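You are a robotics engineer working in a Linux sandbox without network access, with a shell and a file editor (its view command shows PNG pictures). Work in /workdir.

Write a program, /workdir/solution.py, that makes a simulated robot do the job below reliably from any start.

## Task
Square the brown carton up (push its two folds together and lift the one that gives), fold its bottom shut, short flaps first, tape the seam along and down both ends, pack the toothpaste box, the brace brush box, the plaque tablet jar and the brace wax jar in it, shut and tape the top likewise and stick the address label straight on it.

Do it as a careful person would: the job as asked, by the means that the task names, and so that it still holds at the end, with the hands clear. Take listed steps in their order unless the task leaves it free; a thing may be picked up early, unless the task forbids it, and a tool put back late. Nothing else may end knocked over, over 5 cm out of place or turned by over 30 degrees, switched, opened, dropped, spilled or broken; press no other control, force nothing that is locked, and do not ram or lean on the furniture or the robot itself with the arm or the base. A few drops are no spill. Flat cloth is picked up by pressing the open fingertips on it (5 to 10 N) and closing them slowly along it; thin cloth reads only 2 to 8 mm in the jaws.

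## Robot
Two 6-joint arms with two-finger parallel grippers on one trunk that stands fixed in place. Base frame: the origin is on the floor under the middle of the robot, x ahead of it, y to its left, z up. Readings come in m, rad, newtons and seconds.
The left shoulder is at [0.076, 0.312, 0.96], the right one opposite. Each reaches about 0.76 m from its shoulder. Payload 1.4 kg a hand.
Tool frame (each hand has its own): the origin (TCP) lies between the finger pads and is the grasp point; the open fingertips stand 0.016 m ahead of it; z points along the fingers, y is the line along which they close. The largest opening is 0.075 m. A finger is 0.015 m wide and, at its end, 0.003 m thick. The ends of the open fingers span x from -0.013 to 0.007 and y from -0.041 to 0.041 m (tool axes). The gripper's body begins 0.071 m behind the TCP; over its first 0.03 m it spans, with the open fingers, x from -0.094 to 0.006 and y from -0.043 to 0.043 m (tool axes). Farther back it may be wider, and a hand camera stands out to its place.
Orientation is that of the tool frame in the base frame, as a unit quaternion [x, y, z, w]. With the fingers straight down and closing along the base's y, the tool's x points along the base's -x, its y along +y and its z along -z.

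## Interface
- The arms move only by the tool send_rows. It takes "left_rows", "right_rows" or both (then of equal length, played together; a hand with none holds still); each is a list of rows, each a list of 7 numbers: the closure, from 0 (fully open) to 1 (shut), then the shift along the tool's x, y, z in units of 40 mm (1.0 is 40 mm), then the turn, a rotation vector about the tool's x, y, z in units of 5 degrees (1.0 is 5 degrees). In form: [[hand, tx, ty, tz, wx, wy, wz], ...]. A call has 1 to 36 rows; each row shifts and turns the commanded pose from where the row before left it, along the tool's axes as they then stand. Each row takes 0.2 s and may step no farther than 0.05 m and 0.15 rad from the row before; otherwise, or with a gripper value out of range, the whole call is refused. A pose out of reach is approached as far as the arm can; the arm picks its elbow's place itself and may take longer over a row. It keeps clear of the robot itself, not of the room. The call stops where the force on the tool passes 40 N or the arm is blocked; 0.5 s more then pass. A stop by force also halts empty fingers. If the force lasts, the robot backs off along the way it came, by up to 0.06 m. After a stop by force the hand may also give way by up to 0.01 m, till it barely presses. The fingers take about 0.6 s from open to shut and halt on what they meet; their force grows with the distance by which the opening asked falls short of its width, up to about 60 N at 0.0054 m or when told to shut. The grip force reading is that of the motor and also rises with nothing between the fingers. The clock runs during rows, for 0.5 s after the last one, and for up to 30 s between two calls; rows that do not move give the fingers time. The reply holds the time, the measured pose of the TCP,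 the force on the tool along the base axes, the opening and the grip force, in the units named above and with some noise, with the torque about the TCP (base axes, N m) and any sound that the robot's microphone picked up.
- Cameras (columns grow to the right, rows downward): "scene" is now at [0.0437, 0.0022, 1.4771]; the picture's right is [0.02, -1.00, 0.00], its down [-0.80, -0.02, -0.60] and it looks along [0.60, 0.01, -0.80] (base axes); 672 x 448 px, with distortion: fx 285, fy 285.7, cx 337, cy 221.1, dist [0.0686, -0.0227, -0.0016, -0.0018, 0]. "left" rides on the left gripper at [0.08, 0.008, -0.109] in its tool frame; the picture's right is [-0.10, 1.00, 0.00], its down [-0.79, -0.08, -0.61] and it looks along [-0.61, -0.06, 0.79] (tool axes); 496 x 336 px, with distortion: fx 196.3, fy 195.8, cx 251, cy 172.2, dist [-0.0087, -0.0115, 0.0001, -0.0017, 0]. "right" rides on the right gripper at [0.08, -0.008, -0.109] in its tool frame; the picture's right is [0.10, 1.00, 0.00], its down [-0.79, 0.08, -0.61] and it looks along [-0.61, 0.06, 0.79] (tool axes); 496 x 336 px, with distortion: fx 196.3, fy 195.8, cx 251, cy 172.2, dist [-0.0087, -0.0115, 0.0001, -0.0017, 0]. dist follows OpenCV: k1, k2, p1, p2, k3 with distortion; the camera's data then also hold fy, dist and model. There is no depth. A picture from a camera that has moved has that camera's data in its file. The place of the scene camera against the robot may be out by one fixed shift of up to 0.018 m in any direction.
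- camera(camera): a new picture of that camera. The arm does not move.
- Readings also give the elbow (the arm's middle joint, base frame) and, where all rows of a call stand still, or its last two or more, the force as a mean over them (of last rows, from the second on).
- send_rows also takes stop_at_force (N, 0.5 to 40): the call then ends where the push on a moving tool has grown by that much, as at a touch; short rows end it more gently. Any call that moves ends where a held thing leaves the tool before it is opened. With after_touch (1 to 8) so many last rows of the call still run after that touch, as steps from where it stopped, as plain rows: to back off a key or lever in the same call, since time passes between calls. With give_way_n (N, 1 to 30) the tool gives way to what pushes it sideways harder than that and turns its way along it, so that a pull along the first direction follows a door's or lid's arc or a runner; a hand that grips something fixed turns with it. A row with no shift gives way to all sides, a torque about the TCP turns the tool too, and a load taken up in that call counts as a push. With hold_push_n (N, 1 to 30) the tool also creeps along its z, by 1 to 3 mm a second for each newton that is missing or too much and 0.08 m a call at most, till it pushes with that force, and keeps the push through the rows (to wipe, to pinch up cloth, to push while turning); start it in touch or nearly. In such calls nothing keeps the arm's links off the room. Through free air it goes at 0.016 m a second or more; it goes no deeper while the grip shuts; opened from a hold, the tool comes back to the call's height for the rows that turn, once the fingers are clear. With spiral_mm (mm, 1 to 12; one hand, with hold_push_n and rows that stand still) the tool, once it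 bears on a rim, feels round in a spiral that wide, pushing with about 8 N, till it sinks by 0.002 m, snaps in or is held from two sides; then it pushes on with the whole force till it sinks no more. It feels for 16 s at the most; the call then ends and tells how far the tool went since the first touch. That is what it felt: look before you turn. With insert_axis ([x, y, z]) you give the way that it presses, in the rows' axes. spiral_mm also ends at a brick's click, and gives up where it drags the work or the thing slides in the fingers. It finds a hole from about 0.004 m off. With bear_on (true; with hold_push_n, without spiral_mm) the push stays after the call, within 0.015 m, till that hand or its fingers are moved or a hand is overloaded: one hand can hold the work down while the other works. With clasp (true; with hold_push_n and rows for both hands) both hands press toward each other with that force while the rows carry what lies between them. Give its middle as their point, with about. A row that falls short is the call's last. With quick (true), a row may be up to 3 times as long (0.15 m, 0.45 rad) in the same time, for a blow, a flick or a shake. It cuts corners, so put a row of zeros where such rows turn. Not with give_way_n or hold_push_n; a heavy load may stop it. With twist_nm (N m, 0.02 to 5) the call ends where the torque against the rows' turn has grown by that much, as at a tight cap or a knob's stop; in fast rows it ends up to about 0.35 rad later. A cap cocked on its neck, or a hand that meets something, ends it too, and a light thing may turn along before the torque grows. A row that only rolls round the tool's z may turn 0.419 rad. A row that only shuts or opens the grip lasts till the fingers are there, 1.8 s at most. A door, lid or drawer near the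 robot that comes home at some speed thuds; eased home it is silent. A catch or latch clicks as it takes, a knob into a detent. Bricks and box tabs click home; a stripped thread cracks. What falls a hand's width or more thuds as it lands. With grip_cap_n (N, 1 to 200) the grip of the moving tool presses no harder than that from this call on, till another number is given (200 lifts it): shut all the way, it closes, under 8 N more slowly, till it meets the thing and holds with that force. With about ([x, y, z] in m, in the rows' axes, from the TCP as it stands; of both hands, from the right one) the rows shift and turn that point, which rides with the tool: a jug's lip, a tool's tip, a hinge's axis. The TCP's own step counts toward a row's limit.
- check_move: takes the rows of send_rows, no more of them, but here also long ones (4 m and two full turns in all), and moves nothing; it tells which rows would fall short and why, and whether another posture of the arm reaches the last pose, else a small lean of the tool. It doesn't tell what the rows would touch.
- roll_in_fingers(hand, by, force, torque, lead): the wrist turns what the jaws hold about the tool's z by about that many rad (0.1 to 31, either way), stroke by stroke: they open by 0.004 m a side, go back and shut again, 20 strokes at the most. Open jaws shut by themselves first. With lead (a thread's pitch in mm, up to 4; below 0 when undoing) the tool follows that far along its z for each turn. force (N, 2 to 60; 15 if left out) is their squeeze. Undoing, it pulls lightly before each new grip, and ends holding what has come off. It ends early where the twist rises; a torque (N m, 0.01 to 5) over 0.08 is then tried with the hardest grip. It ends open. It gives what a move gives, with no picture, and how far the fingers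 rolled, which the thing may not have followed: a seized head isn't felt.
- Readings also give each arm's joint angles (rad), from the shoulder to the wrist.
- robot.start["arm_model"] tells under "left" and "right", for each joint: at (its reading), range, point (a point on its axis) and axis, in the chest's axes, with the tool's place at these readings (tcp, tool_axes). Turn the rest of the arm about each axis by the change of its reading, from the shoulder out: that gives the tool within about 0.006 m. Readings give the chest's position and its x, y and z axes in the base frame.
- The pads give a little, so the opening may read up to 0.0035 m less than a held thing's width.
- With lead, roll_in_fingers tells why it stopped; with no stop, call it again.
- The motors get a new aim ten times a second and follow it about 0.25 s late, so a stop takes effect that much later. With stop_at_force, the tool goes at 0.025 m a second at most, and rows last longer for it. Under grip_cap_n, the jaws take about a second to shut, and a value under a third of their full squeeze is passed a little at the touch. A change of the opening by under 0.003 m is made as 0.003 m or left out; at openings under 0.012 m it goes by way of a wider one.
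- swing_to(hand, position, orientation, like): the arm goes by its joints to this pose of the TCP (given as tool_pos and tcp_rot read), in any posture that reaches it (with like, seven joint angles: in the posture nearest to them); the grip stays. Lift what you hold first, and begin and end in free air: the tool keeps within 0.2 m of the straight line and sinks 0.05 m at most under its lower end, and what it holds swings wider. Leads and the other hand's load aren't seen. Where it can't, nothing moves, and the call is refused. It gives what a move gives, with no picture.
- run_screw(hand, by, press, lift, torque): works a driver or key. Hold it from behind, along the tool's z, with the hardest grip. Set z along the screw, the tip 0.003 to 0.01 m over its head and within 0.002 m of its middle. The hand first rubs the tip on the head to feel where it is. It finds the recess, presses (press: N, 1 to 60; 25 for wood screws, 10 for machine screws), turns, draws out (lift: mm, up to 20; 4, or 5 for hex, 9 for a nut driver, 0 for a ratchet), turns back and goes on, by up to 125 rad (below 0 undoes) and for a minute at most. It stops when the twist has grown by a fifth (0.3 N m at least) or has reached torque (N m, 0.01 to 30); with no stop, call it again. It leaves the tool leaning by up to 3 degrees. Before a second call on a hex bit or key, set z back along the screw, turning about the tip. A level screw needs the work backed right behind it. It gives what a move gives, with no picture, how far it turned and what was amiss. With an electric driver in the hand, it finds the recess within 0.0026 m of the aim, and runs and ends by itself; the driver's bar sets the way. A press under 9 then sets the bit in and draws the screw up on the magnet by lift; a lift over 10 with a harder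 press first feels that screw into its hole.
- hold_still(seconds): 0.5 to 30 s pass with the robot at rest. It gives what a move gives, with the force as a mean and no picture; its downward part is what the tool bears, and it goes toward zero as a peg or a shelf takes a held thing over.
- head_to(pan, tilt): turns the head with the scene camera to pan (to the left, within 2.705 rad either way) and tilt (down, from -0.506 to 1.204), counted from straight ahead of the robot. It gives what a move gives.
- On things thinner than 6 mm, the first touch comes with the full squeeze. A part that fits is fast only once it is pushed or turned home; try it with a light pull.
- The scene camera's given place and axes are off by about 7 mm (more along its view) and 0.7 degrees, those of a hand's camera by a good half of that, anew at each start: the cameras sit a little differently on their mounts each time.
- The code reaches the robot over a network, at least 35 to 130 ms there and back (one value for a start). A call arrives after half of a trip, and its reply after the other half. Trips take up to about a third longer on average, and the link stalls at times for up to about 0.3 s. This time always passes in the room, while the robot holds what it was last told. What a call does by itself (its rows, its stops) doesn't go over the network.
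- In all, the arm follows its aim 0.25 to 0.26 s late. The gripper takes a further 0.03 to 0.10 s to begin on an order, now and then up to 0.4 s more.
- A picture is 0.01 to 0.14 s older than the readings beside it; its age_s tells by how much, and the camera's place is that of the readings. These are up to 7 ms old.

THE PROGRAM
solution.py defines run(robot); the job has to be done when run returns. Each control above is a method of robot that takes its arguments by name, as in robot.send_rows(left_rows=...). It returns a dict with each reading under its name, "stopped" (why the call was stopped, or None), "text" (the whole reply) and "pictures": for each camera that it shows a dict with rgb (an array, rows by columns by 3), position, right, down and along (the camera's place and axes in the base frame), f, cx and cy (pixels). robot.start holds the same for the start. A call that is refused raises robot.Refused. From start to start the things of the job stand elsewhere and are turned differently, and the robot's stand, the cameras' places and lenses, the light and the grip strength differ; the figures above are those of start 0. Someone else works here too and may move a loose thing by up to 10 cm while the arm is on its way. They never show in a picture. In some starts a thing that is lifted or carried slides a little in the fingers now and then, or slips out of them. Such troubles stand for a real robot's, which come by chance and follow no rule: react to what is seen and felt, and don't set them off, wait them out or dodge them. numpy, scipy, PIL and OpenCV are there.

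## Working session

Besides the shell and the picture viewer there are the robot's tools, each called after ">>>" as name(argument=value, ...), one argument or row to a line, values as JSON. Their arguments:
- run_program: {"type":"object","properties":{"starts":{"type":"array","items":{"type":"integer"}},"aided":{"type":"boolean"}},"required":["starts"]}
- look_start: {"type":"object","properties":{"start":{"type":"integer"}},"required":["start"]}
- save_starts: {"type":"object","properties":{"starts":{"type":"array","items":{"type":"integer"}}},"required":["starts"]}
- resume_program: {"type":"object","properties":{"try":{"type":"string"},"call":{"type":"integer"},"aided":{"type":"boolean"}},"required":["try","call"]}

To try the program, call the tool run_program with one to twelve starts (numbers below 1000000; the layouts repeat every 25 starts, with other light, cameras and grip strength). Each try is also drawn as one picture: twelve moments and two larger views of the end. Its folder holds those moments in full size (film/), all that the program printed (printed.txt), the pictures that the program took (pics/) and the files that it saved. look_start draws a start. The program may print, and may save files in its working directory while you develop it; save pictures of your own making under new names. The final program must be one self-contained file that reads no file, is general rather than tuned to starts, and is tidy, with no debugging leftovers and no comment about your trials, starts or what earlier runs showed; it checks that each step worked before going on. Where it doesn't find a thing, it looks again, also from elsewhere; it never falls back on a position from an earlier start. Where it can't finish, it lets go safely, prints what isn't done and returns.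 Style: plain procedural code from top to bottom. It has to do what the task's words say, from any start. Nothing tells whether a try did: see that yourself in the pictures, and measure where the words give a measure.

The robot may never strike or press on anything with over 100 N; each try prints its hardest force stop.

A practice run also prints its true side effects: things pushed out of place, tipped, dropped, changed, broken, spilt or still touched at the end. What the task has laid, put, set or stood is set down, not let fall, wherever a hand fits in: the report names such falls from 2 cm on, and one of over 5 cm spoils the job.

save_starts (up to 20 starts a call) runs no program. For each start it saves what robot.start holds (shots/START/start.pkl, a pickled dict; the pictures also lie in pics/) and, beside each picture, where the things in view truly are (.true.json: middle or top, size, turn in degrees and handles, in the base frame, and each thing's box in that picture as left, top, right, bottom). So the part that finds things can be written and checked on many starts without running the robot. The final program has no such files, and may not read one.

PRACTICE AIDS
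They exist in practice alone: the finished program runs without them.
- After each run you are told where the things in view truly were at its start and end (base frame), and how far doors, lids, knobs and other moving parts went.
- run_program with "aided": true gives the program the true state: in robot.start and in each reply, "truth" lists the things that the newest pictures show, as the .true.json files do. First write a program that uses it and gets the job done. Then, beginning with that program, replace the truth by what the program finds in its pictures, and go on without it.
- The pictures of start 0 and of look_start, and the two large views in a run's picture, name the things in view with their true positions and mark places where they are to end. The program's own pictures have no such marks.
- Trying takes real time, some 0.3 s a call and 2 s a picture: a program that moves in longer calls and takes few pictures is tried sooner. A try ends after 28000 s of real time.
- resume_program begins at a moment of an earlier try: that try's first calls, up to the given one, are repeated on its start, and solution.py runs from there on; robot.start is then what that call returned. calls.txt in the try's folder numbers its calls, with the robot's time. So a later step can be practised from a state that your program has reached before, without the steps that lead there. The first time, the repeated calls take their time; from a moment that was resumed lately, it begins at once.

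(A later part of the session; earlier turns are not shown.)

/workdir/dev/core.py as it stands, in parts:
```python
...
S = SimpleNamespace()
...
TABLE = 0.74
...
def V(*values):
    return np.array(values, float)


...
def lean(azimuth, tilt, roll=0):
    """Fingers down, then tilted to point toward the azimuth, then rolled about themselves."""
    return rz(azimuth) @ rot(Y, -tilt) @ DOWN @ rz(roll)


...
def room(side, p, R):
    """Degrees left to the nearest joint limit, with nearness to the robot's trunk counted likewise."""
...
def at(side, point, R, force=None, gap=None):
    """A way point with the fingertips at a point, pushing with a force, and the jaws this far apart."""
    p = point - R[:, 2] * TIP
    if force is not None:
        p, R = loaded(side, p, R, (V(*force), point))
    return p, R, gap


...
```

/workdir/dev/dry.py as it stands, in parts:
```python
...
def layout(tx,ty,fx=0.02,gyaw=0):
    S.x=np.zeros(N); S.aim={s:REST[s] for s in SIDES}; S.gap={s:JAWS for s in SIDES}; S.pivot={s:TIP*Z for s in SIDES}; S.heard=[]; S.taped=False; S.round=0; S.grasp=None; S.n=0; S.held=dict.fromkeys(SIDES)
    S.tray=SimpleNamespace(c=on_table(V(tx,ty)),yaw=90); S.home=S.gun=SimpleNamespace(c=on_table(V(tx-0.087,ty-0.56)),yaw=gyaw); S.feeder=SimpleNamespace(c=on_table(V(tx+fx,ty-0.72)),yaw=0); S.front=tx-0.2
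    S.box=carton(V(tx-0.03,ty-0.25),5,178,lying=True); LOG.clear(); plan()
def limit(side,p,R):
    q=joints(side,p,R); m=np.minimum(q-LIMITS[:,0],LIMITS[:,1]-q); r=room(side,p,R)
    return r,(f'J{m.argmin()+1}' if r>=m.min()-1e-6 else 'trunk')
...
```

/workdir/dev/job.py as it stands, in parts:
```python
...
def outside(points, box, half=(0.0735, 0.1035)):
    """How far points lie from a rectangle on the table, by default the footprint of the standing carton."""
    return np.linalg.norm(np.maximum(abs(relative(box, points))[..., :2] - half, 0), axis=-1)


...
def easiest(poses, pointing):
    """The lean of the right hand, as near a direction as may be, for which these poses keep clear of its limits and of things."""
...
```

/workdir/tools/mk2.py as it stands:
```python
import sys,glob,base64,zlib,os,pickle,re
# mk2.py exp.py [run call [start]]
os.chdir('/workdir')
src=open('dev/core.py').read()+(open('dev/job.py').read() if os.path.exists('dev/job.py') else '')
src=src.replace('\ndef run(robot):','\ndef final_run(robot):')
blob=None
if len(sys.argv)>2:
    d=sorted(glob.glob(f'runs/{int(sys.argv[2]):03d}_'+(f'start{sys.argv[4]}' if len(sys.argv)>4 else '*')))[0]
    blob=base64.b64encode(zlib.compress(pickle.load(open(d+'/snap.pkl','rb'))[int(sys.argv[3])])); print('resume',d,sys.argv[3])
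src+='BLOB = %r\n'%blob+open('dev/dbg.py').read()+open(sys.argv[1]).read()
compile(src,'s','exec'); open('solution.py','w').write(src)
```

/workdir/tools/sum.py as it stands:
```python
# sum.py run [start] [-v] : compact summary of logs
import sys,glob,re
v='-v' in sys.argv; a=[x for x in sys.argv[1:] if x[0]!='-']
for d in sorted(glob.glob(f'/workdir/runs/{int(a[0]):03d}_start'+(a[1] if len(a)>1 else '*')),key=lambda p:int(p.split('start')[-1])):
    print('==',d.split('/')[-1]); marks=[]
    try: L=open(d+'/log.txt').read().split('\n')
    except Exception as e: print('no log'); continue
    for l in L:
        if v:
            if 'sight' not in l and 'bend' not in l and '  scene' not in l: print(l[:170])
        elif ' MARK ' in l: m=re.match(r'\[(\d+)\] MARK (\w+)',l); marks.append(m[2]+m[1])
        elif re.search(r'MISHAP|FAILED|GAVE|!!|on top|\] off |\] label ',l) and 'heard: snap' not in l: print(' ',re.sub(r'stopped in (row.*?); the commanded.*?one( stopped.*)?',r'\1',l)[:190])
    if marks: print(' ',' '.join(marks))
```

```bash
cd /workdir && sed -n 931,1369p dev/job.py
```

```text
    go(right=[rolling(0.08, 0.03, 45), rolling(-0.015, 0.03, 0)], step=0.012)
    go(right=rolling(-0.015, 0.01, 0), step=0.004)


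def tape_second_end(push):
    """Roll to the edge, hop over it and roll down the left end. Tells whether the tape came along."""
    seat_gun()
    go(right=rolling(0.098, 0.01, 52, 0.3, push), step=0.004); tr("end", *where())
    top, before = (held_gun()[0] - on_top(0, 0))[2] - 0.012, rips()
    go(right=[rolling(0.1, top + 0.014, 52), rolling(END + 0.006, top + 0.008, 52), rolling(END + 0.006, top - 0.009, 52)], step=0.004); tr("edge", *where())
    seat_gun()
    go(right=[rolling(END, top - 0.009, 52, -1), rolling(END, top - 0.011, 52, 2 - push), rolling(END, top - 0.014, 52, -push, 0.5),
              rolling(END, -TAIL[1], 52, -push, 0.5)], step=0.004); tr("down", *where())
    if rips() > before:
        return True
    go(right=[rolling(END + 0.012, -TAIL[1], 52), rolling(END + 0.012, 0.03, 52), rolling(0.075, 0.03, 52)], step=0.012)
    go(right=[rolling(0.075, 0.01, 52), rolling(0.075, 0.01, 52, 0, push)], step=0.004)


def cut_tape():
    """Pitch the gun back till its blade cuts the tape, and take both hands off."""
    for pitch in (42, 32, 22):
        before = len(S.heard)
        go(right=rolling(END + 0.0004 * (45 - pitch), 0.002 - TAIL[1], pitch, -3), step=0.004, turn=2); tr("cut", pitch, *where())
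        if S.heard[before:][-1:] == ["snap"]:
            break
    go(right=[rolling(END + 0.012, 0.002 - TAIL[1], pitch), rolling(END + 0.025, 0.002 - TAIL[1], 40)], step=0.01); tr("off", *where())
    go(left=[steady(0.003, 6), steady(0.008), steady(0.06, v=0.09)], step=0.008)
    rest("left")
    go(right=[rolling(END + 0.03, 0.05, 30), rolling(0, 0.05, 10), *aside()], step=0.03)
    seat_gun()


def tape():
    """One strip up the right end, along the seam and down the left end, while the left hand holds the carton."""
    park_gun()
    take_gun("reversed")
    roller = S.pivot["right"]
    require(seat_gun() and size(S.pivot["right"] - roller) < 0.012, "the tape gun has slid in the fingers")
    shut_long_flaps()
    S.heard, S.taped = [], True
    require(any(tape_first_end(push) for push in (7, 8.5, 10)), "the tape does not stick")
    go(left=[straddle(0.004, 8), straddle(0.008), straddle(0.05)], step=0.008)
    go(left=[at("left", on_top(0.08, 0.1, 0.06), along_seam(45), gap=0), steady(0.05, v=0.12)])
    require(any(tape_seam(push) for push in (7, 8.5)), "the tape does not stick")
    go(left=[steady(0.03), steady(0.01)], step=0.015)
    go(left=[steady(0), steady(0, 19)], step=0.005); tr("hold", mm(relative(S.box, tips("left") - on_top(0, 0) + S.box.c)))
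    down = any(tape_second_end(push) for push in (7, 8.5))
    try:
        cut_tape()
        lay_gun(S.parking)
    except Trouble:
        let_go(); say("MISHAP after the strip")
    find_carton(variant(upper=np.full(4, 90.0)), reach=0.04, flaps=1)
    seam = np.array([on_top(v, u) for v in (-0.008, 0.008) for u in np.linspace(-0.09, 0.09, 19)]); say("  seam", coloured(S.view, "orange", seam).mean())
    require(down and coloured(S.view, "orange", seam).mean() > 0.9, "the tape does not hold")


# ---------------------------------------------------------------- turning the carton over

def bring_round(c, yaw):
    """Turn and slide the shut carton by two corners of its top."""
    for _ in range(4):
        box = S.box
        if size(box.c - c) < 0.015 and abs(box.yaw - yaw) < 5:
            return
        height = on_top(0, 0)[2] - TABLE
        drag(box, c, yaw, {"left": (0.045, 0.075, height), "right": (-0.045, -0.075, height)}, {"left": lean(-45, 30), "right": lean(40, 30)}, 3)
        find_carton(box, reach=0.06, turn=30, flaps=1)
    raise Trouble("the carton does not slide round")


def tumble():
    """Clasp the upturned carton by its ends, off its middle, so that it swings onto its far side when lifted."""
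    if S.box.lower:
        return
    bring_round(S.bench.c, 0)
    box = S.box
    G, offset, start, end = rz(box.yaw), 0.042, 0.116, 0.1135

    def clasp(*stages):
        return {side: [at(side, within(box, v, -s * (LENGTH / 2 + BOARD + clear), height),
                          G @ rot(Y, roll) @ lean(72 * s, 83, 90 * s), s * force * G[:, 1], 0)
                       for v, height, clear, force, roll in stages] for side, s in MIRROR.items()}

    swing(**clasp((-offset, 0.2, 0.05, 0, 0)))
    go(**clasp((-offset, start + 0.03, 0.03, 0, 0), (-offset, start, 0.02, 0, 0)), step=0.02)
    go(**clasp((-offset, start, -0.003, 0, 0), (-offset, start, 0, 7, 0)), step=0.004); tr("clasp", *[mm(relative(box, tips(s))) for s in SIDES])
    for ahead, height, roll in ((0.015, start + 0.025, 0), (0.025, 0.175, 10), (0.015, 0.185, 25), (0, 0.18, 30), (0, 0.14, 20), (0, end, 10)):
        go(**clasp((ahead - offset, height, 0, 7, roll)), step=0.006, turn=3); tr("tumble", *[mm(relative(box, tips(s))) for s in SIDES])
    go(**clasp((-offset, end, 0, 0, 10), (-offset, end, 0.025, 0, 10)), step=0.006)
    go(**clasp((-offset, 0.2, 0.06, 0, 0)))
    fallen = carton(within(box, 0.01 - offset, 0, 0), box.yaw, 180 - box.skew, lower=90, lying=True)
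    box = find_carton(fallen, box, reach=0.08, skew=1)
    require(box.lying, "the carton did not swing over")


# ---------------------------------------------------------------- packing

def article(name, colour, sides, off_middle, dip, place, hand):
    """A thing to pack: how far off its middle it is gripped and how its free end dips, where the fingertips let go and how they point."""
    return SimpleNamespace(name=name, colour=colour, sides=V(*sides), off_middle=off_middle, dip=dip, place=place, hand=hand)


# The boxes lie across the carton and the jars stand near its middle, where the short flaps swing clear of them.
ITEMS = (article("toothpaste box", "blue", (0.125, 0.036, 0.03), 0.038, 8, (-0.035, -0.016, 0.040), (0, 0)),
         article("brace brush box", "green", (0.09, 0.045, 0.022), 0.032, 22, (-0.037, -0.062, 0.046), (0, 16)),
         article("plaque tablet jar", "purple", (0.038, 0.038, 0.04), 0, 0, (0.013, 0.033, 0.042), (-90, 0)),
         article("brace wax jar", "orange", (0.042, 0.042, 0.032), 0, 0, (-0.038, 0.036, 0.038), (0, 0)))
SQUARE = np.array([(-0.5, -0.5), (0.5, -0.5), (0.5, 0.5), (-0.5, 0.5)])
DISC = np.array([(cos(a) / 2, sin(a) / 2) for a in range(0, 360, 20)])


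def postures(item):
    """How an item may rest: its sides, its outline, the outline of its top's coloured part, and its yaw."""
    length, width, height = item.sides
    if item.off_middle:
        return ([(item.sides, SQUARE, SQUARE * (1, 0.58) + (0, 0.21), yaw) for yaw in range(0, 360, 3)]
                + [(V(length, height, width), SQUARE, SQUARE, yaw) for yaw in range(0, 180, 3)])
    return [(item.sides, DISC, DISC, None)] + [(V(height, width, width), SQUARE, SQUARE, yaw) for yaw in range(0, 180, 10)]


def match_item(view, item, middle, sides, foot, top, yaw):
    """Colour on the item's top counts for a place, colour around its silhouette against it, print on its white strip for it."""
    half, height, G = int(sides[0] / 2 / CELL) + 14, 0.004 + sides[2], rz(yaw or 0)
    mask, origin = colour_map(view, item.colour, height, middle, half * CELL + 0.025)
    rim, face = (points * sides[:2] @ G[:2, :2].T for points in (foot, top))
    silhouette = np.r_[rim, rim + (view.p[:2] - middle - rim) * sides[2] / (view.p[2] - TABLE)]
    template = np.full((2 * half + 1,) * 2, -1, np.float32)
    for points, value in ((silhouette, 0), (rim, -1), (face, 1)):
        cv2.fillConvexPoly(template, cv2.convexHull(np.rint(16 * (points / CELL + half)).astype(np.int32)), value, shift=4)
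    _, score, _, cell = cv2.minMaxLoc(cv2.matchTemplate(morphed(mask, cv2.MORPH_CLOSE, 0.006).astype(np.float32), template, cv2.TM_CCORR))
    c = on_table(origin + (V(*cell) + half) * CELL)
    score = score / (template > 0).sum() - 0.1 * (sides is not item.sides)
    if top is not foot:
        strip = c + height * Z + np.linspace(V(-0.45, -0.29, 0), V(0.45, -0.29, 0), 60) * sides @ G.T
        score += min(sample(view, strip).mean(1).std(), 0.2) - 0.1
    return SimpleNamespace(c=c, yaw=yaw, sides=sides, score=score)


def see_item(view, item, near, reach):
    """The item, if it is to be seen outside the carton near this place."""
    mask, origin = colour_map(view, item.colour, item.sides[2], near, reach + item.sides[0])
    mask = morphed(morphed(mask, cv2.MORPH_CLOSE, 0.006), cv2.MORPH_OPEN, 0.007)
    stats, middles = cv2.connectedComponentsWithStats(morphed(mask, cv2.MORPH_CLOSE, 0.022))[2:]
    found = []
    for area, middle in zip(stats[1:, 4] * CELL ** 2 / item.sides[:2].prod(), middles[1:] * CELL + origin):
        point = on_table(middle, 0.03)
        free = outside(point, S.box) > 0.012 and not hidden(view.p, point[None], carton_quads(S.box))[0]
        if free and 0.25 < area < 3.5 and size(middle - near[:2]) < reach and middle[0] < S.tray.c[0] + 0.22:
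            found += [match_item(view, item, middle, *posture) for posture in postures(item)]
    return max((match for match in found if match.score > 0.45), key=lambda match: match.score, default=None)


def eased(side, point, R, axis=None):
    """R, tilted away from the robot about an axis as little as lets the wrist reach the point."""
    if axis is None:
        axis = rz(heading(point - V(0.06, -0.3 * MIRROR[side], 0))) @ Y
    return max((rot(axis, -tilt) @ R for tilt in range(0, 46, 3)), key=lambda Q: min(room(side, point - TIP * Q[:, 2], Q), 6))


BITE, OVER = 0.0105, 0.215


def approach(item, lying, before=None):
    """The azimuth of the hand that takes an item with most room to the carton and in the wrist, near to one chosen before."""
    def merit(azimuth):
        ends = lying.c + np.array([V(-0.12, 0, 0), V(0.1, 0, 0), V(0, 0.05, 0), V(0, -0.05, 0)]) @ rz(azimuth).T
        R = lean(azimuth, 0)
        wrist = room("left", lying.c + 0.04 * Z, eased("left", lying.c + 0.1 * Z, R) if item.off_middle else R)
        turn = 0.00005 * abs(wrap(azimuth + 90 * bool(item.off_middle))) if before is None else 0.0002 * abs(wrap(azimuth - before))
        return min(outside(ends, S.box).min(), 0.02) + 0.002 * min(wrist, 6 if item.off_middle else 10) - turn

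    return max(range(-90, 91, 30) if lying.yaw is None else (lying.yaw, lying.yaw + 180), key=merit)


def locate(item):
    """Look for the item outside the carton: in the scene picture or else from over the tray, then from right above it."""
    rest()
    near, azimuth = see_item(look("scene"), item, S.tray.c - 0.05 * Y, 0.3), None
    if not near:
        swing(left=facing(S.tray.c - 0.08 * X, lean(-20, 15), 0.36), wait=1)
        near = see_item(look("left"), item, S.tray.c - 0.05 * Y, 0.3)
    for _ in range(4):
        if near:
            azimuth = approach(item, near, azimuth)
            swing(left=facing(near.c + near.sides[2] * Z, eased("left", near.c + 0.1 * Z, lean(azimuth, 0)), 0.21), wait=1)
            before, near = near, see_item(look("left"), item, near.c, 0.15)
            if near and size(near.c - before.c) < 0.03:
                near.azimuth = approach(item, near, azimuth)
                return near


def pick(item, lying):
    """Take the item by its upper edge, a box near one end, and lift it above the flaps."""; say("  item", mm(lying.c), lying.yaw, round(lying.score, 2), mm(lying.sides))
    azimuth, (_, width, height) = lying.azimuth, lying.sides
    lying.bite = BITE if item.off_middle or lying.yaw is None else width / 2 + 0.004
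    point = lying.c - (item.off_middle + 0.0015) * rz(azimuth)[:, 0] + (0.004 + height - lying.bite) * Z

    def over(lift):
        return at("left", point + lift * Z, eased("left", point + lift * Z, lean(azimuth, item.dip)))

    swing(left=(*over(0.05)[:2], min(width + 0.028, JAWS)))
    go(left=[over(0.025), over(0)], step=0.01); tr("at", mm(tips("left") - point))
    grip("left", 0, cap=15, wait=8, thing="item")
    S.way_back = [over(TABLE + OVER - point[2]), over(0.03), over(0)]
    require(abs(opening("left") - width + 0.002) < 0.006, f"the {item.name} was missed"); tr("held", mm(opening("left")))
    go(left=over(0.02), step=0.008)
    go(left=[over(lift) for lift in np.linspace(0.06, TABLE + OVER - point[2], 4)], step=0.02)


def overhang(view, item, lying):
    """How much farther than intended the held box reaches out from the fingertips toward the camera."""
    reach, bottom = np.arange(0.05, 0, -0.001), lying.sides[2] - lying.bite
    points = np.stack(np.broadcast_arrays(reach[:, None], np.linspace(-0.01, 0.01, 7), bottom), -1)
    seen = coloured(view, item.colour, tips("left") + points @ (pose("left")[1] @ rot(Y, item.dip)).T)
    return reach[(seen.mean(1) > 0.3).argmax()] - (item.sides[0] / 2 - item.off_middle - 0.0015)


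def put_in(item, lying):
    """Carry the held item over the flaps, lower it as deep as the hand goes and let it go."""
    def way(height, shift=0.0):
        point, (azimuth, roll) = within(S.box, item.place[0] + shift, item.place[1], height), item.hand
        return at("left", point, eased("left", point, lean(S.box.yaw + azimuth, 0) @ rot(X, roll * min(1, (OVER - height) / 0.06))))

    halfway = between(aim("left"), way(OVER), 0.5, TIP * Z)
    go(left=[(halfway[0] + 0.005 * Z, halfway[1]), way(OVER)], step=0.025, turn=5, wait=1)
    view = look("left")
    require(glance("left", view), "the carton has moved")
    shift = np.clip(overhang(view, item, lying), -0.015, 0.008) if item.off_middle else 0; say("  shift", mm(shift))
    heights = np.linspace(OVER, item.place[2], 7)
    go(left=[way(height, shift) for height in heights], step=0.01, turn=4); tr("low", mm(relative(S.box, tips("left"))), mm(opening("left")))
    require(opening("left") > lying.sides[1] - 0.008, f"the {item.name} has slipped out")
    grip("left", opening("left") + 0.012)
    go(left=[way(height, shift) for height in heights[::-1]], step=0.02)


def packed(item):
    """Look down into the carton for the item's colour."""
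    point = within(S.box, -0.01, 0.035, OVER + 0.015)
    swing(left=at("left", point, eased("left", point, lean(S.box.yaw - 90, 0)), gap=JAWS), wait=2)
    floor = np.array([within(S.box, v, u, 0.035) for v in np.arange(-0.066, 0.067, 0.003) for u in np.arange(-0.096, 0.097, 0.003)])
    area = coloured(look("left"), item.colour, floor).sum() * 0.003 ** 2; say("  area", round(area / item.sides[:2].prod(), 2))
    return area > 0.2 * item.sides[:2].prod()


def pack(item):
    lying = locate(item)
    if lying:
        pick(item, lying)
        put_in(item, lying)
    require(packed(item), f"the {item.name} is not in the carton")


# ---------------------------------------------------------------- the label

LABEL, PINCH = V(0.102, 0.066), 0.036


def see_label(view, height, near, reach, yaw=0):
    """The place and yaw at which the label's outline has most white inside it and least around it."""
    mask, origin = colour_map(view, "white", height, near, reach + 48 * CELL)
    mask = cv2.GaussianBlur(morphed(mask, cv2.MORPH_CLOSE, 0.008).astype(np.float32), (0, 0), 1.2)
    grid, found = np.stack(np.meshgrid(*[np.arange(-48, 49) * CELL] * 2), -1), []
    for turn in np.arange(yaw - 40, yaw + 40, 1.0):
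        beyond = (abs(grid @ rz(turn)[:2, :2]) - LABEL / 2).max(-1)
        inside = np.clip(0.5 - beyond / CELL, 0, 1)
        around = (1 - inside) * (beyond < 0.008)
        _, score, _, cell = cv2.minMaxLoc(cv2.matchTemplate(mask, (inside / inside.sum() - around / around.sum()).astype(np.float32), cv2.TM_CCORR))
        found.append(SimpleNamespace(c=on_table(origin + (V(*cell) + 48) * CELL), yaw=turn, score=score))
    return max((label for label in found if label.score > 0.45), key=lambda label: label.score, default=None)


def pinch_at(point, yaw, pitch, gap=None, offset=np.zeros(3), twist=0):
    """Jaws across the label's end, which points along yaw and down by pitch, and sits in them with an offset and twist."""
    A = rz(yaw) @ rot(Y, pitch) @ rz(-twist)
    return at("right", point - A @ offset, A @ lean(-35, 90, 90), gap=gap)


def take_label():
    """Raise the end of the label that stands out of the feeder on the lower finger, pinch it there and lift it off."""
    near = S.feeder.c - 0.03 * X
    for _ in range(4):
        swing(right=facing(near + 0.075 * Z, lean(-20, 10), 0.2), wait=1)
        label = see_label(look("right"), 0.075, near, 0.14)
        if not label:
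            rest()
            near = (see_label(look("scene"), 0.075, S.feeder.c, 0.2) or SimpleNamespace(c=near)).c
        elif size(label.c - near) > 0.03:
            near = label.c
        else:
            break
    require(label, "the label is not to be seen on its feeder"); say("  label", mm(label.c), round(label.yaw, 1))

    def end(x, y, z, pitch, gap=None):
        return pinch_at(label.c + rz(label.yaw) @ V(x - PINCH, y, 0.075 + z), label.yaw, pitch, gap)

    swing(right=end(-0.03, 0.01, 0.05, 48, 0.05), wait=1)
    label = see_label(look("right"), 0.075, label.c, 0.015, label.yaw); say("  closer", label and (mm(label.c), label.yaw, round(label.score, 2)))
    require(label, "the label has moved")
    go(right=[end(-0.015, 0.005, 0.008, 48), end(0.002, 0, -0.002, 48)], step=0.01); tr("under", mm(tips("right") - label.c))
    go(right=[end(0.006, 0, 0.002, 48, 0.041), end(0.01, 0, 0.006, 48, 0.032)], step=0.003, wait=2); tr("touch", mm(tips("right") - label.c), mm(TRUTH.get("address label", {}).get("centre", 0)))
    go(right=[end(0.009, 0, 0.014, 48, 0.025), end(0.008, 0, 0.022, 48, 0.015)], step=0.004)
    grip("right", 0, cap=20, thing="label"); tr("pinched", opening("right"), mm(tips("right") - label.c), mm(TRUTH.get("address label", {}).get("centre", 0)))
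    go(right=[end(-0.005, 0, 0.045, 55), end(-0.02, 0, 0.12, 55)], step=0.006)


def seen_from(view, point, A):
    """The view in a frame in which the plane through a point with the axes A is the table top, and the point its origin."""
    return SimpleNamespace(**{**vars(view), "p": (view.p - point) @ A + TABLE * Z, "R": A.T @ view.R})


def stick_label():
    """Land the label's free end on the near flap and lower the rest. The left hand pins it while the right one pulls off."""
    def arc(angle, pitch, lift=-0.003, beyond=0.0, ahead=0.0):
        point = on_top(-0.03, ahead + LABEL[0] / 2 - (length + beyond) * cos(angle), (length + beyond) * sin(angle) + lift)
        return pinch_at(point, S.box.yaw + 90, pitch, offset=offset, twist=twist)

    def dab(u, height=0.0, down=0.0):
        return at("left", on_top(-0.03, u, height), along_seam(40), -down * Z, 0.03)

    if not S.held["right"]:
        take_label()
    length, offset, twist = LABEL[0] / 2 + PINCH, np.zeros(3), 0
    swing(left=facing(on_top(0, 0.05), along_seam(20), 0.28), wait=1)
    require(glance("left"), "the carton has moved")
    go(left=facing(on_top(-0.03, 0.09, 0.07), along_seam(20), 0.25))
    swing(right=arc(65, 62, 0.025, ahead=0.06), wait=3)
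    A = rz(S.box.yaw + 90) @ rot(Y, 66)
    label = see_label(seen_from(look("left"), tips("right") + PINCH * A[:, 0], A), 0, np.zeros(3), 0.03)
    S.held["right"] = label and "label"
    require(label, "the label is not in the fingers"); say("  in hand", mm(label.c), round(label.yaw, 1))
    length, offset, twist = length + label.c[0], (label.c[1] - (PINCH + label.c[0]) * sin(label.yaw)) * Y, label.yaw
    go(right=arc(65, 62, 0.02), step=0.012)
    go(right=[arc(65, 62, 0.012), arc(62, 60), arc(50, 55), arc(35, 50), arc(20, 45), arc(10, 42)], step=0.005); tr("laid", *lab())
    swing(left=dab(0.03, 0.05))
    go(left=[dab(0.012, 0.015), dab(0.008, -0.001), dab(0.008, 0, 11)], step=0.005); tr("pinned", *lab())
    grip("right", 0.015)
    go(right=arc(6, 42, 0, 0.038), step=0.005); tr("pulled", *lab())
    go(right=arc(25, 50, 0, 0.06), step=0.01)
    rest("right")
    go(left=[dab(0.008, 0, 4), dab(0.008, 0.012)], step=0.006)
    for u in (-0.04, -0.014, 0.038):
        go(left=[dab(u, 0.012), dab(u, -0.001), dab(u, 0, 5), dab(u, 0.012)], step=0.006)
    rest()


def check_label():
    swing(left=facing(on_top(0, 0.04), along_seam(15), 0.27), wait=1)
    view = look("left")
    glance("left", view)
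    label = see_label(view, on_top(0, 0)[2] - TABLE, on_top(-0.03, 0), 0.05, S.box.yaw + 90); say("  on top", label and (mm(relative(S.box, label.c)), round(label.yaw - S.box.yaw - 90, 1)))
    require(label and abs(label.yaw - S.box.yaw - 90) < 8, "the label does not lie straight on the carton")
    rest()


# ---------------------------------------------------------------- the job

def let_go():
    """Draw the hands out of the work. The gun and an item go back to where they were taken; the label stays in the fingers."""
    for side in SIDES:
        (p, R), thing = pose(side), S.held[side]
        with suppress(Trouble):
            if thing == "gun" and opening(side) > 0.015:
                go(right=(p + 0.08 * Z, R), step=0.02)
                if held_gun()[1][2, 2] < 0.8:
                    go(right=aside(), step=0.03)
                lay_gun(S.gun)
            elif thing == "item" and opening(side) > 0.015:
                go(left=[(V(p[0], p[1], max(p[2], TABLE + OVER + TIP)), R)] * (p[2] > TABLE + 0.1 or outside(p, S.box) == 0) + S.way_back[:-1], step=0.025)
                go(left=S.way_back[-1], step=0.008)
        with suppress(Trouble):
            S.pivot[side] = TIP * Z
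            if S.held[side] not in (None, "label"):
                grip(side, min(opening(side) + 0.025, JAWS))
            p, R = pose(side)
            if size(p - REST[side][0]) > 0.03:
                go(**{side: (p - 0.05 * R[:, 2], R)}, step=0.02)
        with suppress(Trouble):
            rest(side)


def attempt(step, *states, flaps=()):
    """Do a step. After a mishap, find the carton again and start over. It may have got into other states, or had flaps bent."""
    for tries_left in (3, 2, 1, 0):
        try:
            return step()
        except Trouble as trouble:
            pass; say("MISHAP", trouble, frames(trouble)); tr("then")
            if not tries_left:
                raise
        let_go()
        with suppress(Trouble):
            if find_carton(S.box, *[variant(**state) for state in states]).skew < 165:
                recheck(S.box, *flaps, flaps=8, skew=4); mark("again")


def shut_and_tape():
    attempt(fold_short_flaps, {"upper": V(0, 88, 0, 88)}, flaps=(LEFT, RIGHT)); mark("short")
    attempt(turn_carton, {"yaw": 35}, {"yaw": S.bench.yaw}); mark("turn")
    attempt(fold_near_flap, flaps=(NEAR,)); mark("near")
    attempt(fold_far_flap, flaps=(FAR,)); mark("far")
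    attempt(tape, {"upper": V(50, 90, 50, 90)}, {"upper": V(90, 90, 90, 90)}); mark("tape")


def run(robot):
    begin(robot)
    undone = ["squaring the carton up", "shutting and taping its bottom", "packing it", "shutting and taping its top", "labelling it"]
    try:
        rest()
        S.robot.head_to(pan=0.0, tilt=1.05)
        attempt(calibrate)
        attempt(survey)
        plan(); mark("cal")
        attempt(square_up, *[{"skew": skew} for skew in (178, 150, 125, 100)]); mark("square")
        undone.pop(0)
        attempt(stand_up, {"lying": False, "c": S.stand, "yaw": 10}); mark("stand")
        shut_and_tape()
        undone.pop(0)
        attempt(park_gun)
        attempt(tumble, *[{"lying": lying, "lower": 90, "upper": np.zeros(4)} for lying in (True, False)]); S.round = 1; mark("tumble")
        attempt(stand_up, {"lying": False, "c": S.stand, "yaw": 10}); mark("stand")
        for item in ITEMS:
            attempt(lambda: pack(item)); mark(item.name)
        undone.pop(0)
        attempt(lambda: recheck(S.box)); mark("filled")
        shut_and_tape()
        undone.pop(0)
        try:
            attempt(put_gun_back); mark("gun")
        except Trouble as trouble:
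            let_go()
            print(f"The tape gun is not put back, because {trouble}."); say("GAVE UP the gun", trouble)
        attempt(stick_label); tr("label", *lab())
        attempt(check_label)
        print("The carton is packed, taped and labelled.")
    except Trouble as trouble:
        let_go()
        print(f"Stopped because {trouble}. Not done: {', '.join(undone)}."); say("GAVE UP", trouble)
```

```bash
cd /workdir && cat dev/drop.py && cat tmp/dl.sh && bash tmp/dl.sh 117 | tail -50 && sed -n 1,60p dev/dry.py
```

```text
def dropping(move, share):
    """run a move, but open the jaws part way"""
    global play
    real = play
    def play(paths, **o):
        path = short_steps(paths)["right"]; k = int(share * (len(path) - 1))
        real({"right": path[:k] + [(p, R, 0.04) for p, R, _ in (path[k:] + path[-1:] * 3)[:3]]})
    try: move()
    finally: play = real
    S.held["right"] = None; S.pivot["right"] = TIP * Z
    S.robot.hold_still(seconds=2); S.robot.camera(camera="scene")
def drop_test(kind, share):
    take_gun("reversed")
    out = lambda: swing(right=aside()[1])
    if kind == "out": dropping(out, share)
    else:
        out()
        near = lambda: go(right=[rolling(-0.16, -TAIL[0], 0, v=-0.04), rolling(-END - 0.02, -TAIL[0], -8)], step=0.03)
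        if kind == "near": dropping(near, share)
        elif kind == "back": dropping(lambda: swing(right=aloft(S.parking)), share)
        else:
            go(right=[aside()[0], rolling(0, 0.08, 10)], step=0.03)
            dropping(lambda: go(right=aside(), step=0.03), share)
    let_go(); look("scene"); say("DROPPED", kind, share, *gn()[3:], flaps())
    attempt(park_gun); look("scene"); say("PARKED", *gn()[3:], flaps())
    with suppress(Trouble): recheck(S.box)
def drops(*cases):
    S.reply = S.robot.start; S.parking.side = 1
    park_gun()
    for case in cases: drop_test(*case)
python3 tools/sum.py $1 -v | grep -v "ways\|MARK\|then\|lean\|on roll" | sed 's/np.float64//g; s/ \(BBF\|FBF\|LBF\|LW\|RBF\)=[0-9]*//g; s/\[ */[/g; s/  */ /g' | cut -c1-135 | awk '{k=$0; sub(/^\[[0-9]*\]/,"",k); if(!(k in s)) print; s[k]=1}'
[315] gun scene (array([478, -317]), 150, 0, 48) [(1.62), (1.5), (1.85), (2.1)]
[315] topple [423 -285 795] [0.5 0.87 -0. ] 0.01 -0.089
[319] toppled [432 -247 842] 0.0 41 [484 -240 827] 124.0 90 [0.671, 0.983] [512 -281 908] [0 0 1] [0 0 2] |[432 -54 861] -33 90
[323] gun scene (array([501, -283]), 117, 0, 48) [(1.62), (1.12), (1.85), (2.1)]
[323] topple [472 -226 795] [-0.89 -0.45 0. ] -0.076 -0.01
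[327] toppled [424 -240 849] 0.0 41 [443 -283 827] 149.0 90 [0.671, 0.983] [485 -308 908] [0 1 0] [2 1 0] |[432 -54 861] -33 90
[331] gun scene (array([469, -312]), 144, 0, 48) [(1.5), (1.38), (1.85), (2.1)]
[331] topple [417 -275 795] [0.59 0.81 -0. ] 0.007 -0.01
[335] toppled [429 -239 843] 0.0 41 [482 -241 827] 113.0 90 [0.671, 0.983] [501 -286 908] [1 0 0] [-2 0 1] |[432 -54 861] -33 90
[339] gun scene (array([492, -282]), 108, 0, 48) [(1.69), (1.25), (1.85), (2.1)]
[339] topple [472 -222 795] [-0.95 -0.31 0. ] -0.082 -0.017
[343] toppled [414 -234 846] 0.0 41 [350 -315 767] 86.0 176 [0.726, 0.808] [327 -407 761] [0 -2 0] [1 1 -1] |[432 -54 861] -33
[347] gun scene (array([321, -400]), 87, -1, 0) [(1.0), (2.06), (1.23), (1.25)]
[361] gun scene (array([325, -407]), 48, -1, 0) [(1.38), (2.06), (1.42), (1.67)]
[368] raised [320 -420 1016] 22.0 12 [382 -373 879] 55.0 122 [0.732, 1.025] [339 -403 958] [0 0 0] [0 1 -3] |[432 -54 861] -33 90
[370] hangs [328 -408 1055] 22.0 12 [366 -410 900] 36.0 100 [0.741, 1.06] [338 -410 991] [0 0 0] [-1 0 -5] |[432 -54 861] -33 90
[373] turned [424 -284 1068] 21.7 52 [470 -267 916] -2.0 80 [0.759, 1.072] [453 -284 1008] [1 0 0] [3 0 -2] |[432 -54 861] -33 90
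[376] low [375 -285 811] 21.7 53 [543 -266 790] 0.0 9 [0.737, 0.843] [450 -284 805] [0 -1 0] [-2 0 2] |[432 -54 861] -33 90
[379] laid [352 -285 769] 22.0 11 [521 -267 769] 0.0 0 [0.74, 0.798] [428 -284 769] [1 1 0] [-1 -1 1] |[432 -54 861] -33 90
[383] gun scene (array([429, -276]), -6, 1, 0) [(2.25), (1.5), (1.39), (1.6)]
[397] gun scene (array([332, -414]), 48, 1, 0) [(2.25), (1.5), (1.59), (1.58)]
[398] PARKED [382 -338 769] 53.0 0 [0.74, 0.798] [340 -423 769] |[432 -54 861] -33 90
[417] DROPPED out 0.8 [568 -240 789] 143.0 90 [0.676, 0.903] [643 -296 772] |[432 -54 861] -33 90
[418] gun scene (array([624, -297]), 138, 0, -21) [(1.5), (1.0), (2.1), (1.32)]
[418] topple [533 -215 795] [-0.67 -0.74 0. ] -0.039 -0.013
[422] toppled [487 -251 846] 0.0 41 [504 -363 767] 178.0 174 [0.725, 0.81] [596 -383 761] [1 0 0] [0 0 -1] |[432 -54 861] -33 90
[426] gun scene (array([577, -376]), -180, -1, 0) [(1.28), (2.12), (1.36), (1.51)]
[428] gun right (array([591, -386]), 168, -1, 0) [(0.88), (1.25), (1.0), 0]
[430] gun scene (array([577, -387]), 177, -1, 0) [(1.31), (2.12), (1.36), (1.59)]
[442] gun scene (array([332, -412]), 54, -1, 0) [(1.38), (2.06), (1.59), (1.78)]
[449] raised [323 -422 1017] 22.0 15 [382 -376 879] 57.0 122 [0.732, 1.026] [340 -407 958] [0 0 0] [-1 0 -3] |[432 -54 861] -33 90
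[451] hangs [330 -409 1055] 22.0 14 [372 -404 902] 43.0 104 [0.743, 1.061] [340 -410 992] [0 0 0] [-1 0 -5] |[432 -54 861] -33 90
[454] turned [424 -286 1070] 21.7 52 [462 -268 917] -1.0 84 [0.761, 1.073] [453 -286 1010] [0 -1 0] [-2 -1 -5] |[432 -54 861] -33 90
[457] low [371 -287 808] 21.7 53 [541 -268 790] 0.0 9 [0.737, 0.843] [449 -285 805] [0 0 0] [-1 0 1] |[432 -54 861] -33 90
[460] laid [351 -287 769] 22.0 11 [523 -268 770] 0.0 1 [0.739, 0.801] [429 -285 771] [0 0 0] [1 0 0] |[432 -54 861] -33 90
[464] gun scene (array([429, -279]), -6, 1, 0) [(2.25), (1.5), (1.45), (1.61)]
[478] gun scene (array([332, -414]), 48, 1, 0) [(2.25), (1.5), (1.58), (1.48)]
[479] PARKED [382 -339 769] 54.0 0 [0.74, 0.798] [340 -424 769] |[432 -54 861] -33 90
[494] !! heard: thud
[499] DROPPED near 0.6 [589 -198 943] 137.0 90 [0.788, 1.098] [576 -190 1037] |[431 -53 861] -33 90
[500] gun scene (array([906, -355]), 153, 0, -21) [(1.25), (1.5), (1.98), (1.85)]
[500] topple [796 -300 795] [0.45 0.89 -0. ] -0.159 -0.162
[500] MISHAP the tape gun lies out of reach park_gun:1020 topple_gun:948 easiest:932
[509] gun scene (array([906, -355]), 153, 0, -21) [(1.25), (1.38), (1.98), (1.85)]
[518] gun scene (array([906, -358]), 153, 0, -21) [(1.25), (1.38), (1.98), (1.85)]
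[518] topple [796 -302 795] [0.45 0.89 -0. ] -0.159 -0.162
[527] gun scene (array([906, -358]), 150, 0, -21) [(1.25), (1.38), (1.98), (1.85)]
[527] topple [799 -296 795] [0.5 0.87 -0. ] -0.159 -0.161
[528] FAILED Trouble('the tape gun lies out of reach') ['main:2040', 'drops:2039', 'drop_test:2034', 'attempt:1870', 'park_gun:1020', '

"""dry run: perfect robot, no vision; logs joint room and clearances per function"""
exec(open('/workdir/dev/o.py').read()); exec(open('/workdir/dev/balls.py').read())
import inspect as _i, collections
LOG=[]
def frames():
    f=sys._getframe(1)
    while f: yield SimpleNamespace(function=f.f_code.co_name); f=f.f_back
say=tr=mark=lambda *a,**k:None
where=lab=lambda:()
def require(c,w): pass
def look(n): return SimpleNamespace(picture=None)
def glance(*a): return True
def find_carton(*g,**k): rest(); S.box=S.guess=g[0]; return S.box
def see_gun(v,near,r): return SimpleNamespace(c=S.gun.c,yaw=S.gun.yaw,side=getattr(S.gun,"side",1))
def seat_gun(): return True
def develop(*a): pass
gn=lambda:()
def see_item(v,item,near,r):
    o={'blue':(0.098,0),'green':(0.015,0),'purple':(-0.08,0.04),'orange':(-0.08,-0.038)}[item.colour]
    return SimpleNamespace(c=S.tray.c+V(*o,0),yaw=270 if item.off_middle else None,sides=item.sides,score=1)
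def overhang(*a): return 0
def coloured(*a): return np.ones(9999)
def patch(v,colour,h,sides,near,*a,**k): return SimpleNamespace(c=on_table(near),yaw=k.get('yaw',0))
def seen_from(*a): return None
def read_pose(side): return S.aim[side]
def opening(side): return S.gap[side] or 0.02
def play(paths,**o):
    names=[f.function for f in frames() if f.function not in ('play','travel','go','swing','grip','<module>','whole','both','slide','drag','<dictcomp>','attempt','<lambda>')]
    for k in range(max(map(len,paths.values()))):
        dev={}
        for side,path in paths.items():
            q,Q,g=path[min(k,len(path)-1)]; p,R=WANT.get(q.tobytes(),(q,Q)); a,A=S.aim[side]; S.aim[side]=(q,Q); S.gap[side]=g; dev[side]=(size(q-p+(Q-R)@S.pivot[side]),size(turn_of(R.T@Q)),size(q-a),size(turn_of(A.T@Q)))
        LOG.append(SimpleNamespace(f='<'.join(names[:2]),moving=list(paths),dev=dev,aim=dict(S.aim),gap=dict(S.gap),box=copy.deepcopy(S.box),gun=S.gun,grasp=getattr(S,'grasp',None),round=S.round,call=S.n))
    S.n+=1
_loaded=loaded; LOADS=[True]
def loaded(side,p,R,*l): return _loaded(side,p,R,*l) if LOADS[0] else (p,R)
def layout(tx,ty,fx=0.02,gyaw=0):
    S.x=np.zeros(N); S.aim={s:REST[s] for s in SIDES}; S.gap={s:JAWS for s in SIDES}; S.pivot={s:TIP*Z for s in SIDES}; S.heard=[]; S.taped=False; S.round=0; S.grasp=None; S.n=0; S.held=dict.fromkeys(SIDES)
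    S.tray=SimpleNamespace(c=on_table(V(tx,ty)),yaw=90); S.home=S.gun=SimpleNamespace(c=on_table(V(tx-0.087,ty-0.56)),yaw=gyaw); S.feeder=SimpleNamespace(c=on_table(V(tx+fx,ty-0.72)),yaw=0); S.front=tx-0.2
    S.box=carton(V(tx-0.03,ty-0.25),5,178,lying=True); LOG.clear(); plan()
def limit(side,p,R):
    q=joints(side,p,R); m=np.minimum(q-LIMITS[:,0],LIMITS[:,1]-q); r=room(side,p,R)
    return r,(f'J{m.argmin()+1}' if r>=m.min()-1e-6 else 'trunk')
def slab(A,c,half,h,yaw=0): return from_box(A,SimpleNamespace(c=on_table(c),yaw=yaw),h,half)
def gun_balls(e):
    if e.grasp is None: return placed(GUNB,*lying(e.gun))
    p,R=e.aim['right']; G=R@e.grasp[1].T; return placed(GUNB,p+G@(ROLLER-e.grasp[0]),G)
def report(tag,rmin=4,cmin=0.004,only=None):
    W=collections.OrderedDict(); t=S.tray.c
    card=np.array([(t[0]+0.20+0.6*z+0.02,y,TABLE+z-0.01,0.02) for z in np.arange(0,0.3,0.03) for y in t[1]-0.25+np.arange(-0.2,0.21,0.03)])
    for e in LOG:
        if only and not any(o in e.f for o in only): continue
        B=LOADS[0] or {s:arm_balls(s,*e.aim[s],e.gap[s]) for s in SIDES}; g=gun_balls(e); w=W.setdefault((e.round,e.f),{})
        def note(k,v,lim,sc=1000):
            if v<lim and v*sc<w.get(k,(1e9,))[0]: w[k]=(v*sc,e.call)
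        for s in e.moving:
            r,j=limit(s,*e.aim[s]); d=e.dev[s]; note(f'{s[0]}{j}',r,0,1); note(f'{s[0]}{j}mm',-d[0],-0.002); note(f'{s[0]}{j}lean',-d[1],-2,1); note(f'{s[0]}STEP',-d[2],-0.049); note(f'{s[0]}TURN',-d[3],-8.5,1)
            if LOADS[0]: continue
            A=B[s]
            note(f'{s[0]}-shirts',slab(A,t+V(-0.015,0.23,0),(0.1,0.085),0.063),cmin)
```

```bash
cd /workdir && cat > tmp/t.py <<'E'
exec(open('/workdir/dev/dry.py').read().split("if __name__")[0])
layout(0.45,0.22)
c=V(.796,-.3,.795); way=V(.45,.89,0)
for tilt in (60,65,70,75,80,85):
  for az in (-15,0,15):
    R=lean(az,tilt)
    print(tilt,az,[ (round(limit('right',*at('right',c+a*way+l*Z,R)[:2])[0]),limit('right',*at('right',c+a*way+l*Z,R)[:2])[1]) for a,l in ((-0.065, 0.2), (-0.065, 0.03), (0.05, 0.035), (0.03, 0.2))])
for x in (.76,.78,.8,.82,.84):
  print(x,[round(room('right',*at('right',V(x,-.3,.8),lean(0,t,r))[:2])) for t in (60,70,80,90) for r in (0,90,-90)])
E
python3 tmp/t.py 2>&1 | tail -30
```

```text
60 -15 [(-10, 'J3'), (24, 'J3'), (-10, 'J3'), (-10, 'J3')]
60 0 [(-10, 'J3'), (26, 'J3'), (-10, 'J3'), (-10, 'J3')]
60 15 [(-10, 'J3'), (17, 'J3'), (-10, 'J3'), (-10, 'J3')]
65 -15 [(3, 'J3'), (34, 'J3'), (-10, 'J3'), (-10, 'J3')]
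65 0 [(7, 'J3'), (35, 'J3'), (-10, 'J3'), (-10, 'J3')]
65 15 [(-10, 'J3'), (28, 'J3'), (-10, 'J3'), (-10, 'J3')]
70 -15 [(23, 'J3'), (40, 'J3'), (-10, 'J3'), (-10, 'J3')]
70 0 [(25, 'J3'), (42, 'J3'), (0, 'J3'), (-10, 'J3')]
70 15 [(15, 'J3'), (35, 'J3'), (-10, 'J3'), (-10, 'J3')]
75 -15 [(34, 'J3'), (45, 'J3'), (-2, 'J3'), (-10, 'J3')]
75 0 [(35, 'J3'), (46, 'J3'), (14, 'J3'), (-1, 'J3')]
75 15 [(28, 'J3'), (41, 'J3'), (10, 'J3'), (-10, 'J3')]
80 -15 [(41, 'J3'), (48, 'J3'), (10, 'J3'), (7, 'J3')]
80 0 [(43, 'J3'), (48, 'J4'), (21, 'J3'), (18, 'J3')]
80 15 [(36, 'J3'), (44, 'J3'), (17, 'J3'), (12, 'J3')]
85 -15 [(47, 'J3'), (40, 'J4'), (15, 'J3'), (19, 'J3')]
85 0 [(49, 'J3'), (39, 'J4'), (24, 'J3'), (27, 'J3')]
85 15 [(42, 'J3'), (43, 'J4'), (21, 'J3'), (23, 'J3')]
0.76 [33, 30, 30, 46, 30, 30, 43, 29, 29, 26, 25, 25]
0.78 [19, 30, 30, 36, 30, 30, 43, 29, 29, 32, 28, 28]
0.8 [-10, 18, 18, 23, 29, 29, 33, 29, 29, 34, 25, 25]
0.82 [-10, -10, -10, -3, 13, 13, 18, 16, 16, 21, 6, 6]
0.84 [-10, -10, -10, -10, -10, -10, -10, -10, -10, -10, -10, -10]
```

```bash
cd /workdir && cat > tmp/e.py <<'E'
import sys; sys.path.insert(0,'tools'); from ed import Ed
e=Ed('job')
e('''    """How far a hand at this pose keeps from the carton and the label feeder."""
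    points = p + np.array([V(0, 0, 0), V(-0.044, 0, -0.09), V(0.09, 0, -0.118)]) @ R.T
    feeder = np.hypot(outside(points, S.feeder, 0.06), np.maximum(points[:, 2] - TABLE - 0.075, 0))
    return (np.minimum(outside(points, S.box), feeder) - V(0.025, 0.055, 0.025)).min()
''','''    """How far a hand at this pose keeps from the carton and the label feeder, and its camera from the table."""
    points = p + np.array([V(0, 0, 0), V(-0.044, 0, -0.09), V(0.09, 0, -0.118)]) @ R.T
    feeder = np.hypot(outside(points, S.feeder, 0.06), np.maximum(points[:, 2] - TABLE - 0.075, 0))
    return min(*(np.minimum(outside(points, S.box), feeder) - V(0.025, 0.055, 0.025)), points[2, 2] - TABLE - 0.015)
''')
e('''def easiest(poses, pointing):''','''def easiest(poses, pointing, rolls=(0,)):''')
e('''    R = max((lean(azimuth, tilt) for azimuth in range(-60, 61, 15) for tilt in range(10, 71, 5)), key=merit)''',
  '''    R = max((lean(azimuth, tilt, roll) for roll in rolls for azimuth in range(-60, 61, 15) for tilt in range(10, 86, 5)), key=merit)''')
e('''stages = (-0.065, 0.2), (-0.065, 0.03), (0.05, 0.035), (0.03, 0.2)''','''stages = (-0.065, 0.17), (-0.065, 0.012), (0.045, 0.055), (0.025, 0.17)''')
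e('''0.6 * way - 0.4 * G[:, 0] - Z))''','''0.6 * way - 0.4 * G[:, 0] - Z, (0, 90, -90)))''')
e('''V(1, 0, 3, 0.5, 3)''','''V(1, 0, 3, 1.5, 3)''')
e('''    """Push a gun that stands on its edge over by the top of its roll, to the side that has more room."""''',
  '''    """Push a gun that stands on its edge over by a rising stroke on its roll, to the side that has more room."""''')
E
python3 tmp/e.py && (cat dev/drop.py; echo 'def main(): drops(("out",.5),("over",.6),("out",.3),("back",.1),("near",1))') > dev/eg.py && python3 tools/mk2.py dev/eg.py 110 204 21; head -3 runs/117_start21/log.txt; grep DROPPED runs/117_start21/log.txt | cut -c1-60
```

```text
resume runs/110_start21 204
[205]   gun scene (array([ 332, -414]), 48, 1, 0) [np.float64(2.25), np.float64(1.5), np.float64(1.64), np.float64(1.59)]
[205]   ways True ['plain', 'reversed', 'from the far side']
[218] DROPPED out 0.5 [ 514 -277  827] 138.0 90 [0.671, 0.983] [ 550 -310  908] LW=87 |[430 -57 861] -34 90
[218] DROPPED out 0.5 [ 514 -277  827] 138.0 90 [0.671, 0.98
[306] DROPPED back 0.4 [ 485 -252  827] 119.0 90 [0.671, 0.9
[417] DROPPED out 0.8 [ 568 -240  789] 143.0 90 [0.676, 0.90
[499] DROPPED near 0.6 [ 589 -198  943] 137.0 90 [0.788, 1.0
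```

>>> resume_program(
  try="110_start21",
  call=204,
  aided=true,
)

```text
start 21: the program ran to its end; ended at 764 s after 199 calls; force stops 0; side effects: none; picture: runs/118_start21/film.png
truly, at the start (base frame, m): brown carton middle [0.479, -0.009, 0.742], turned -76.0 degrees; toothpaste box middle [0.607, 0.251, 0.759], turned -89.0 degrees; brown carton inside top [0.436, -0.02, 0.813], turned -76.0 degrees; brace brush box middle [0.524, 0.25, 0.755], turned -89.0 degrees; plaque tablet jar middle [0.428, 0.288, 0.764], turned -89.0 degrees; brace wax jar middle [0.43, 0.21, 0.76], turned -89.0 degrees; address label middle [0.476, -0.485, 0.815], turned -92.0 degrees; folded teal t-shirt middle [0.494, 0.482, 0.792], turned -90.0 degrees; folded teal t-shirt middle [0.495, 0.483, 0.771], turned -89.0 degrees; brown carton back bottom flap middle [0.43, -0.166, 0.751], turned to 0.0 degrees (shut 90.0, open 0.0); folded teal t-shirt middle [0.499, 0.476, 0.75], turned -91.0 degrees; brown carton front bottom flap middle [0.395, -0.031, 0.742], turned to 0.0 degrees (shut 90.0, open 0.0); brown carton left bottom flap middle [0.392, -0.001, 0.748], turned to 0.0 degrees (shut 90.0, open 0.0); brown carton back wall middle [0.513, -0.145, 0.751], turned to 178.0 degrees (shut 90.0, open 0.0); brown carton left wall middle [0.471, 0.02, 0.748], turned to 2.0 degrees (shut 90.0, open 0.0); brown carton back top flap middle [0.597, -0.124, 0.751], turned to 0.0 degrees (shut 90.0, open 0.0)
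truly, at the end (base frame, m): brown carton middle [0.43, -0.057, 0.861], turned -34.0 degrees; toothpaste box middle [0.607, 0.251, 0.759], turned -89.0 degrees; brown carton inside top [0.471, 0.002, 0.906], turned -34.0 degrees; brace brush box middle [0.524, 0.25, 0.755], turned -89.0 degrees; plaque tablet jar middle [0.428, 0.288, 0.764], turned -89.0 degrees; brace wax jar middle [0.43, 0.21, 0.76], turned -89.0 degrees; address label middle [0.476, -0.485, 0.815], turned -92.0 degrees; label feeder middle [0.507, -0.486, 0.777], turned -92.0 degrees; red tape gun middle [0.489, -0.303, 0.794], turned 96.0 degrees; folded teal t-shirt middle [0.494, 0.482, 0.792], turned -90.0 degrees; folded teal t-shirt middle [0.495, 0.483, 0.771], turned -89.0 degrees; folded teal t-shirt middle [0.499, 0.476, 0.75], turned -91.0 degrees; brown carton right wall middle [0.558, -0.058, 0.861], turned to 87.2 degrees (shut 90.0, open 0.0); brown carton right top flap middle [0.557, -0.058, 0.779], turned to -0.0 degrees (shut 90.0, open 0.0); brown carton right bottom flap middle [0.529, -0.036, 0.907], turned to 91.4 degrees (shut 90.0, open 0.0); brown carton front top flap middle [0.43, -0.058, 0.775], turned to -1.0 degrees (shut 90.0, open 0.0)
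truly, parts that move: brown carton back bottom flap turns from 90 (shut) to 0 (open) degrees: 0 at the start, 0 to 48.8 on the way, 48.8 at the end; brown carton front bottom flap turns from 90 (shut) to 0 (open) degrees: 0 at the start, 0 to 53.2 on the way, 53.2 at the end; brown carton left bottom flap turns from 90 (shut) to 0 (open) degrees: 0 at the start, 0 to 91.3 on the way, 91.3 at the end; brown carton back wall turns from 90 (shut) to 0 (open) degrees: 178 at the start, 92.8 to 178 on the way, 92.8 at the end; brown carton left wall turns from 90 (shut) to 0 (open) degrees: 2 at the start, 2 to 87.2 on the way, 87.2 at the end; brown carton back top flap turns from 90 (shut) to 0 (open) degrees: 0 at the start, 0 to 1 on the way, 1 at the end; brown carton front top flap turns from 90 (shut) to 0 (open) degrees: -1 at the start, -1 to -1 on the way, -1 at the end; brown carton right wall turns from 90 (shut) to 0 (open) degrees: 87.2 at the start, 87.2 to 87.2 on the way, 87.2 at the end
[403] FAILED Trouble('the tape gun does not lie as it seemed to') ['main:2040', 'drops:2039', 'drop_test:2034', 'attempt:1870', 'park_gun:1017', 'take_gun:866', 'grip_gun:855', 'require:30']
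```

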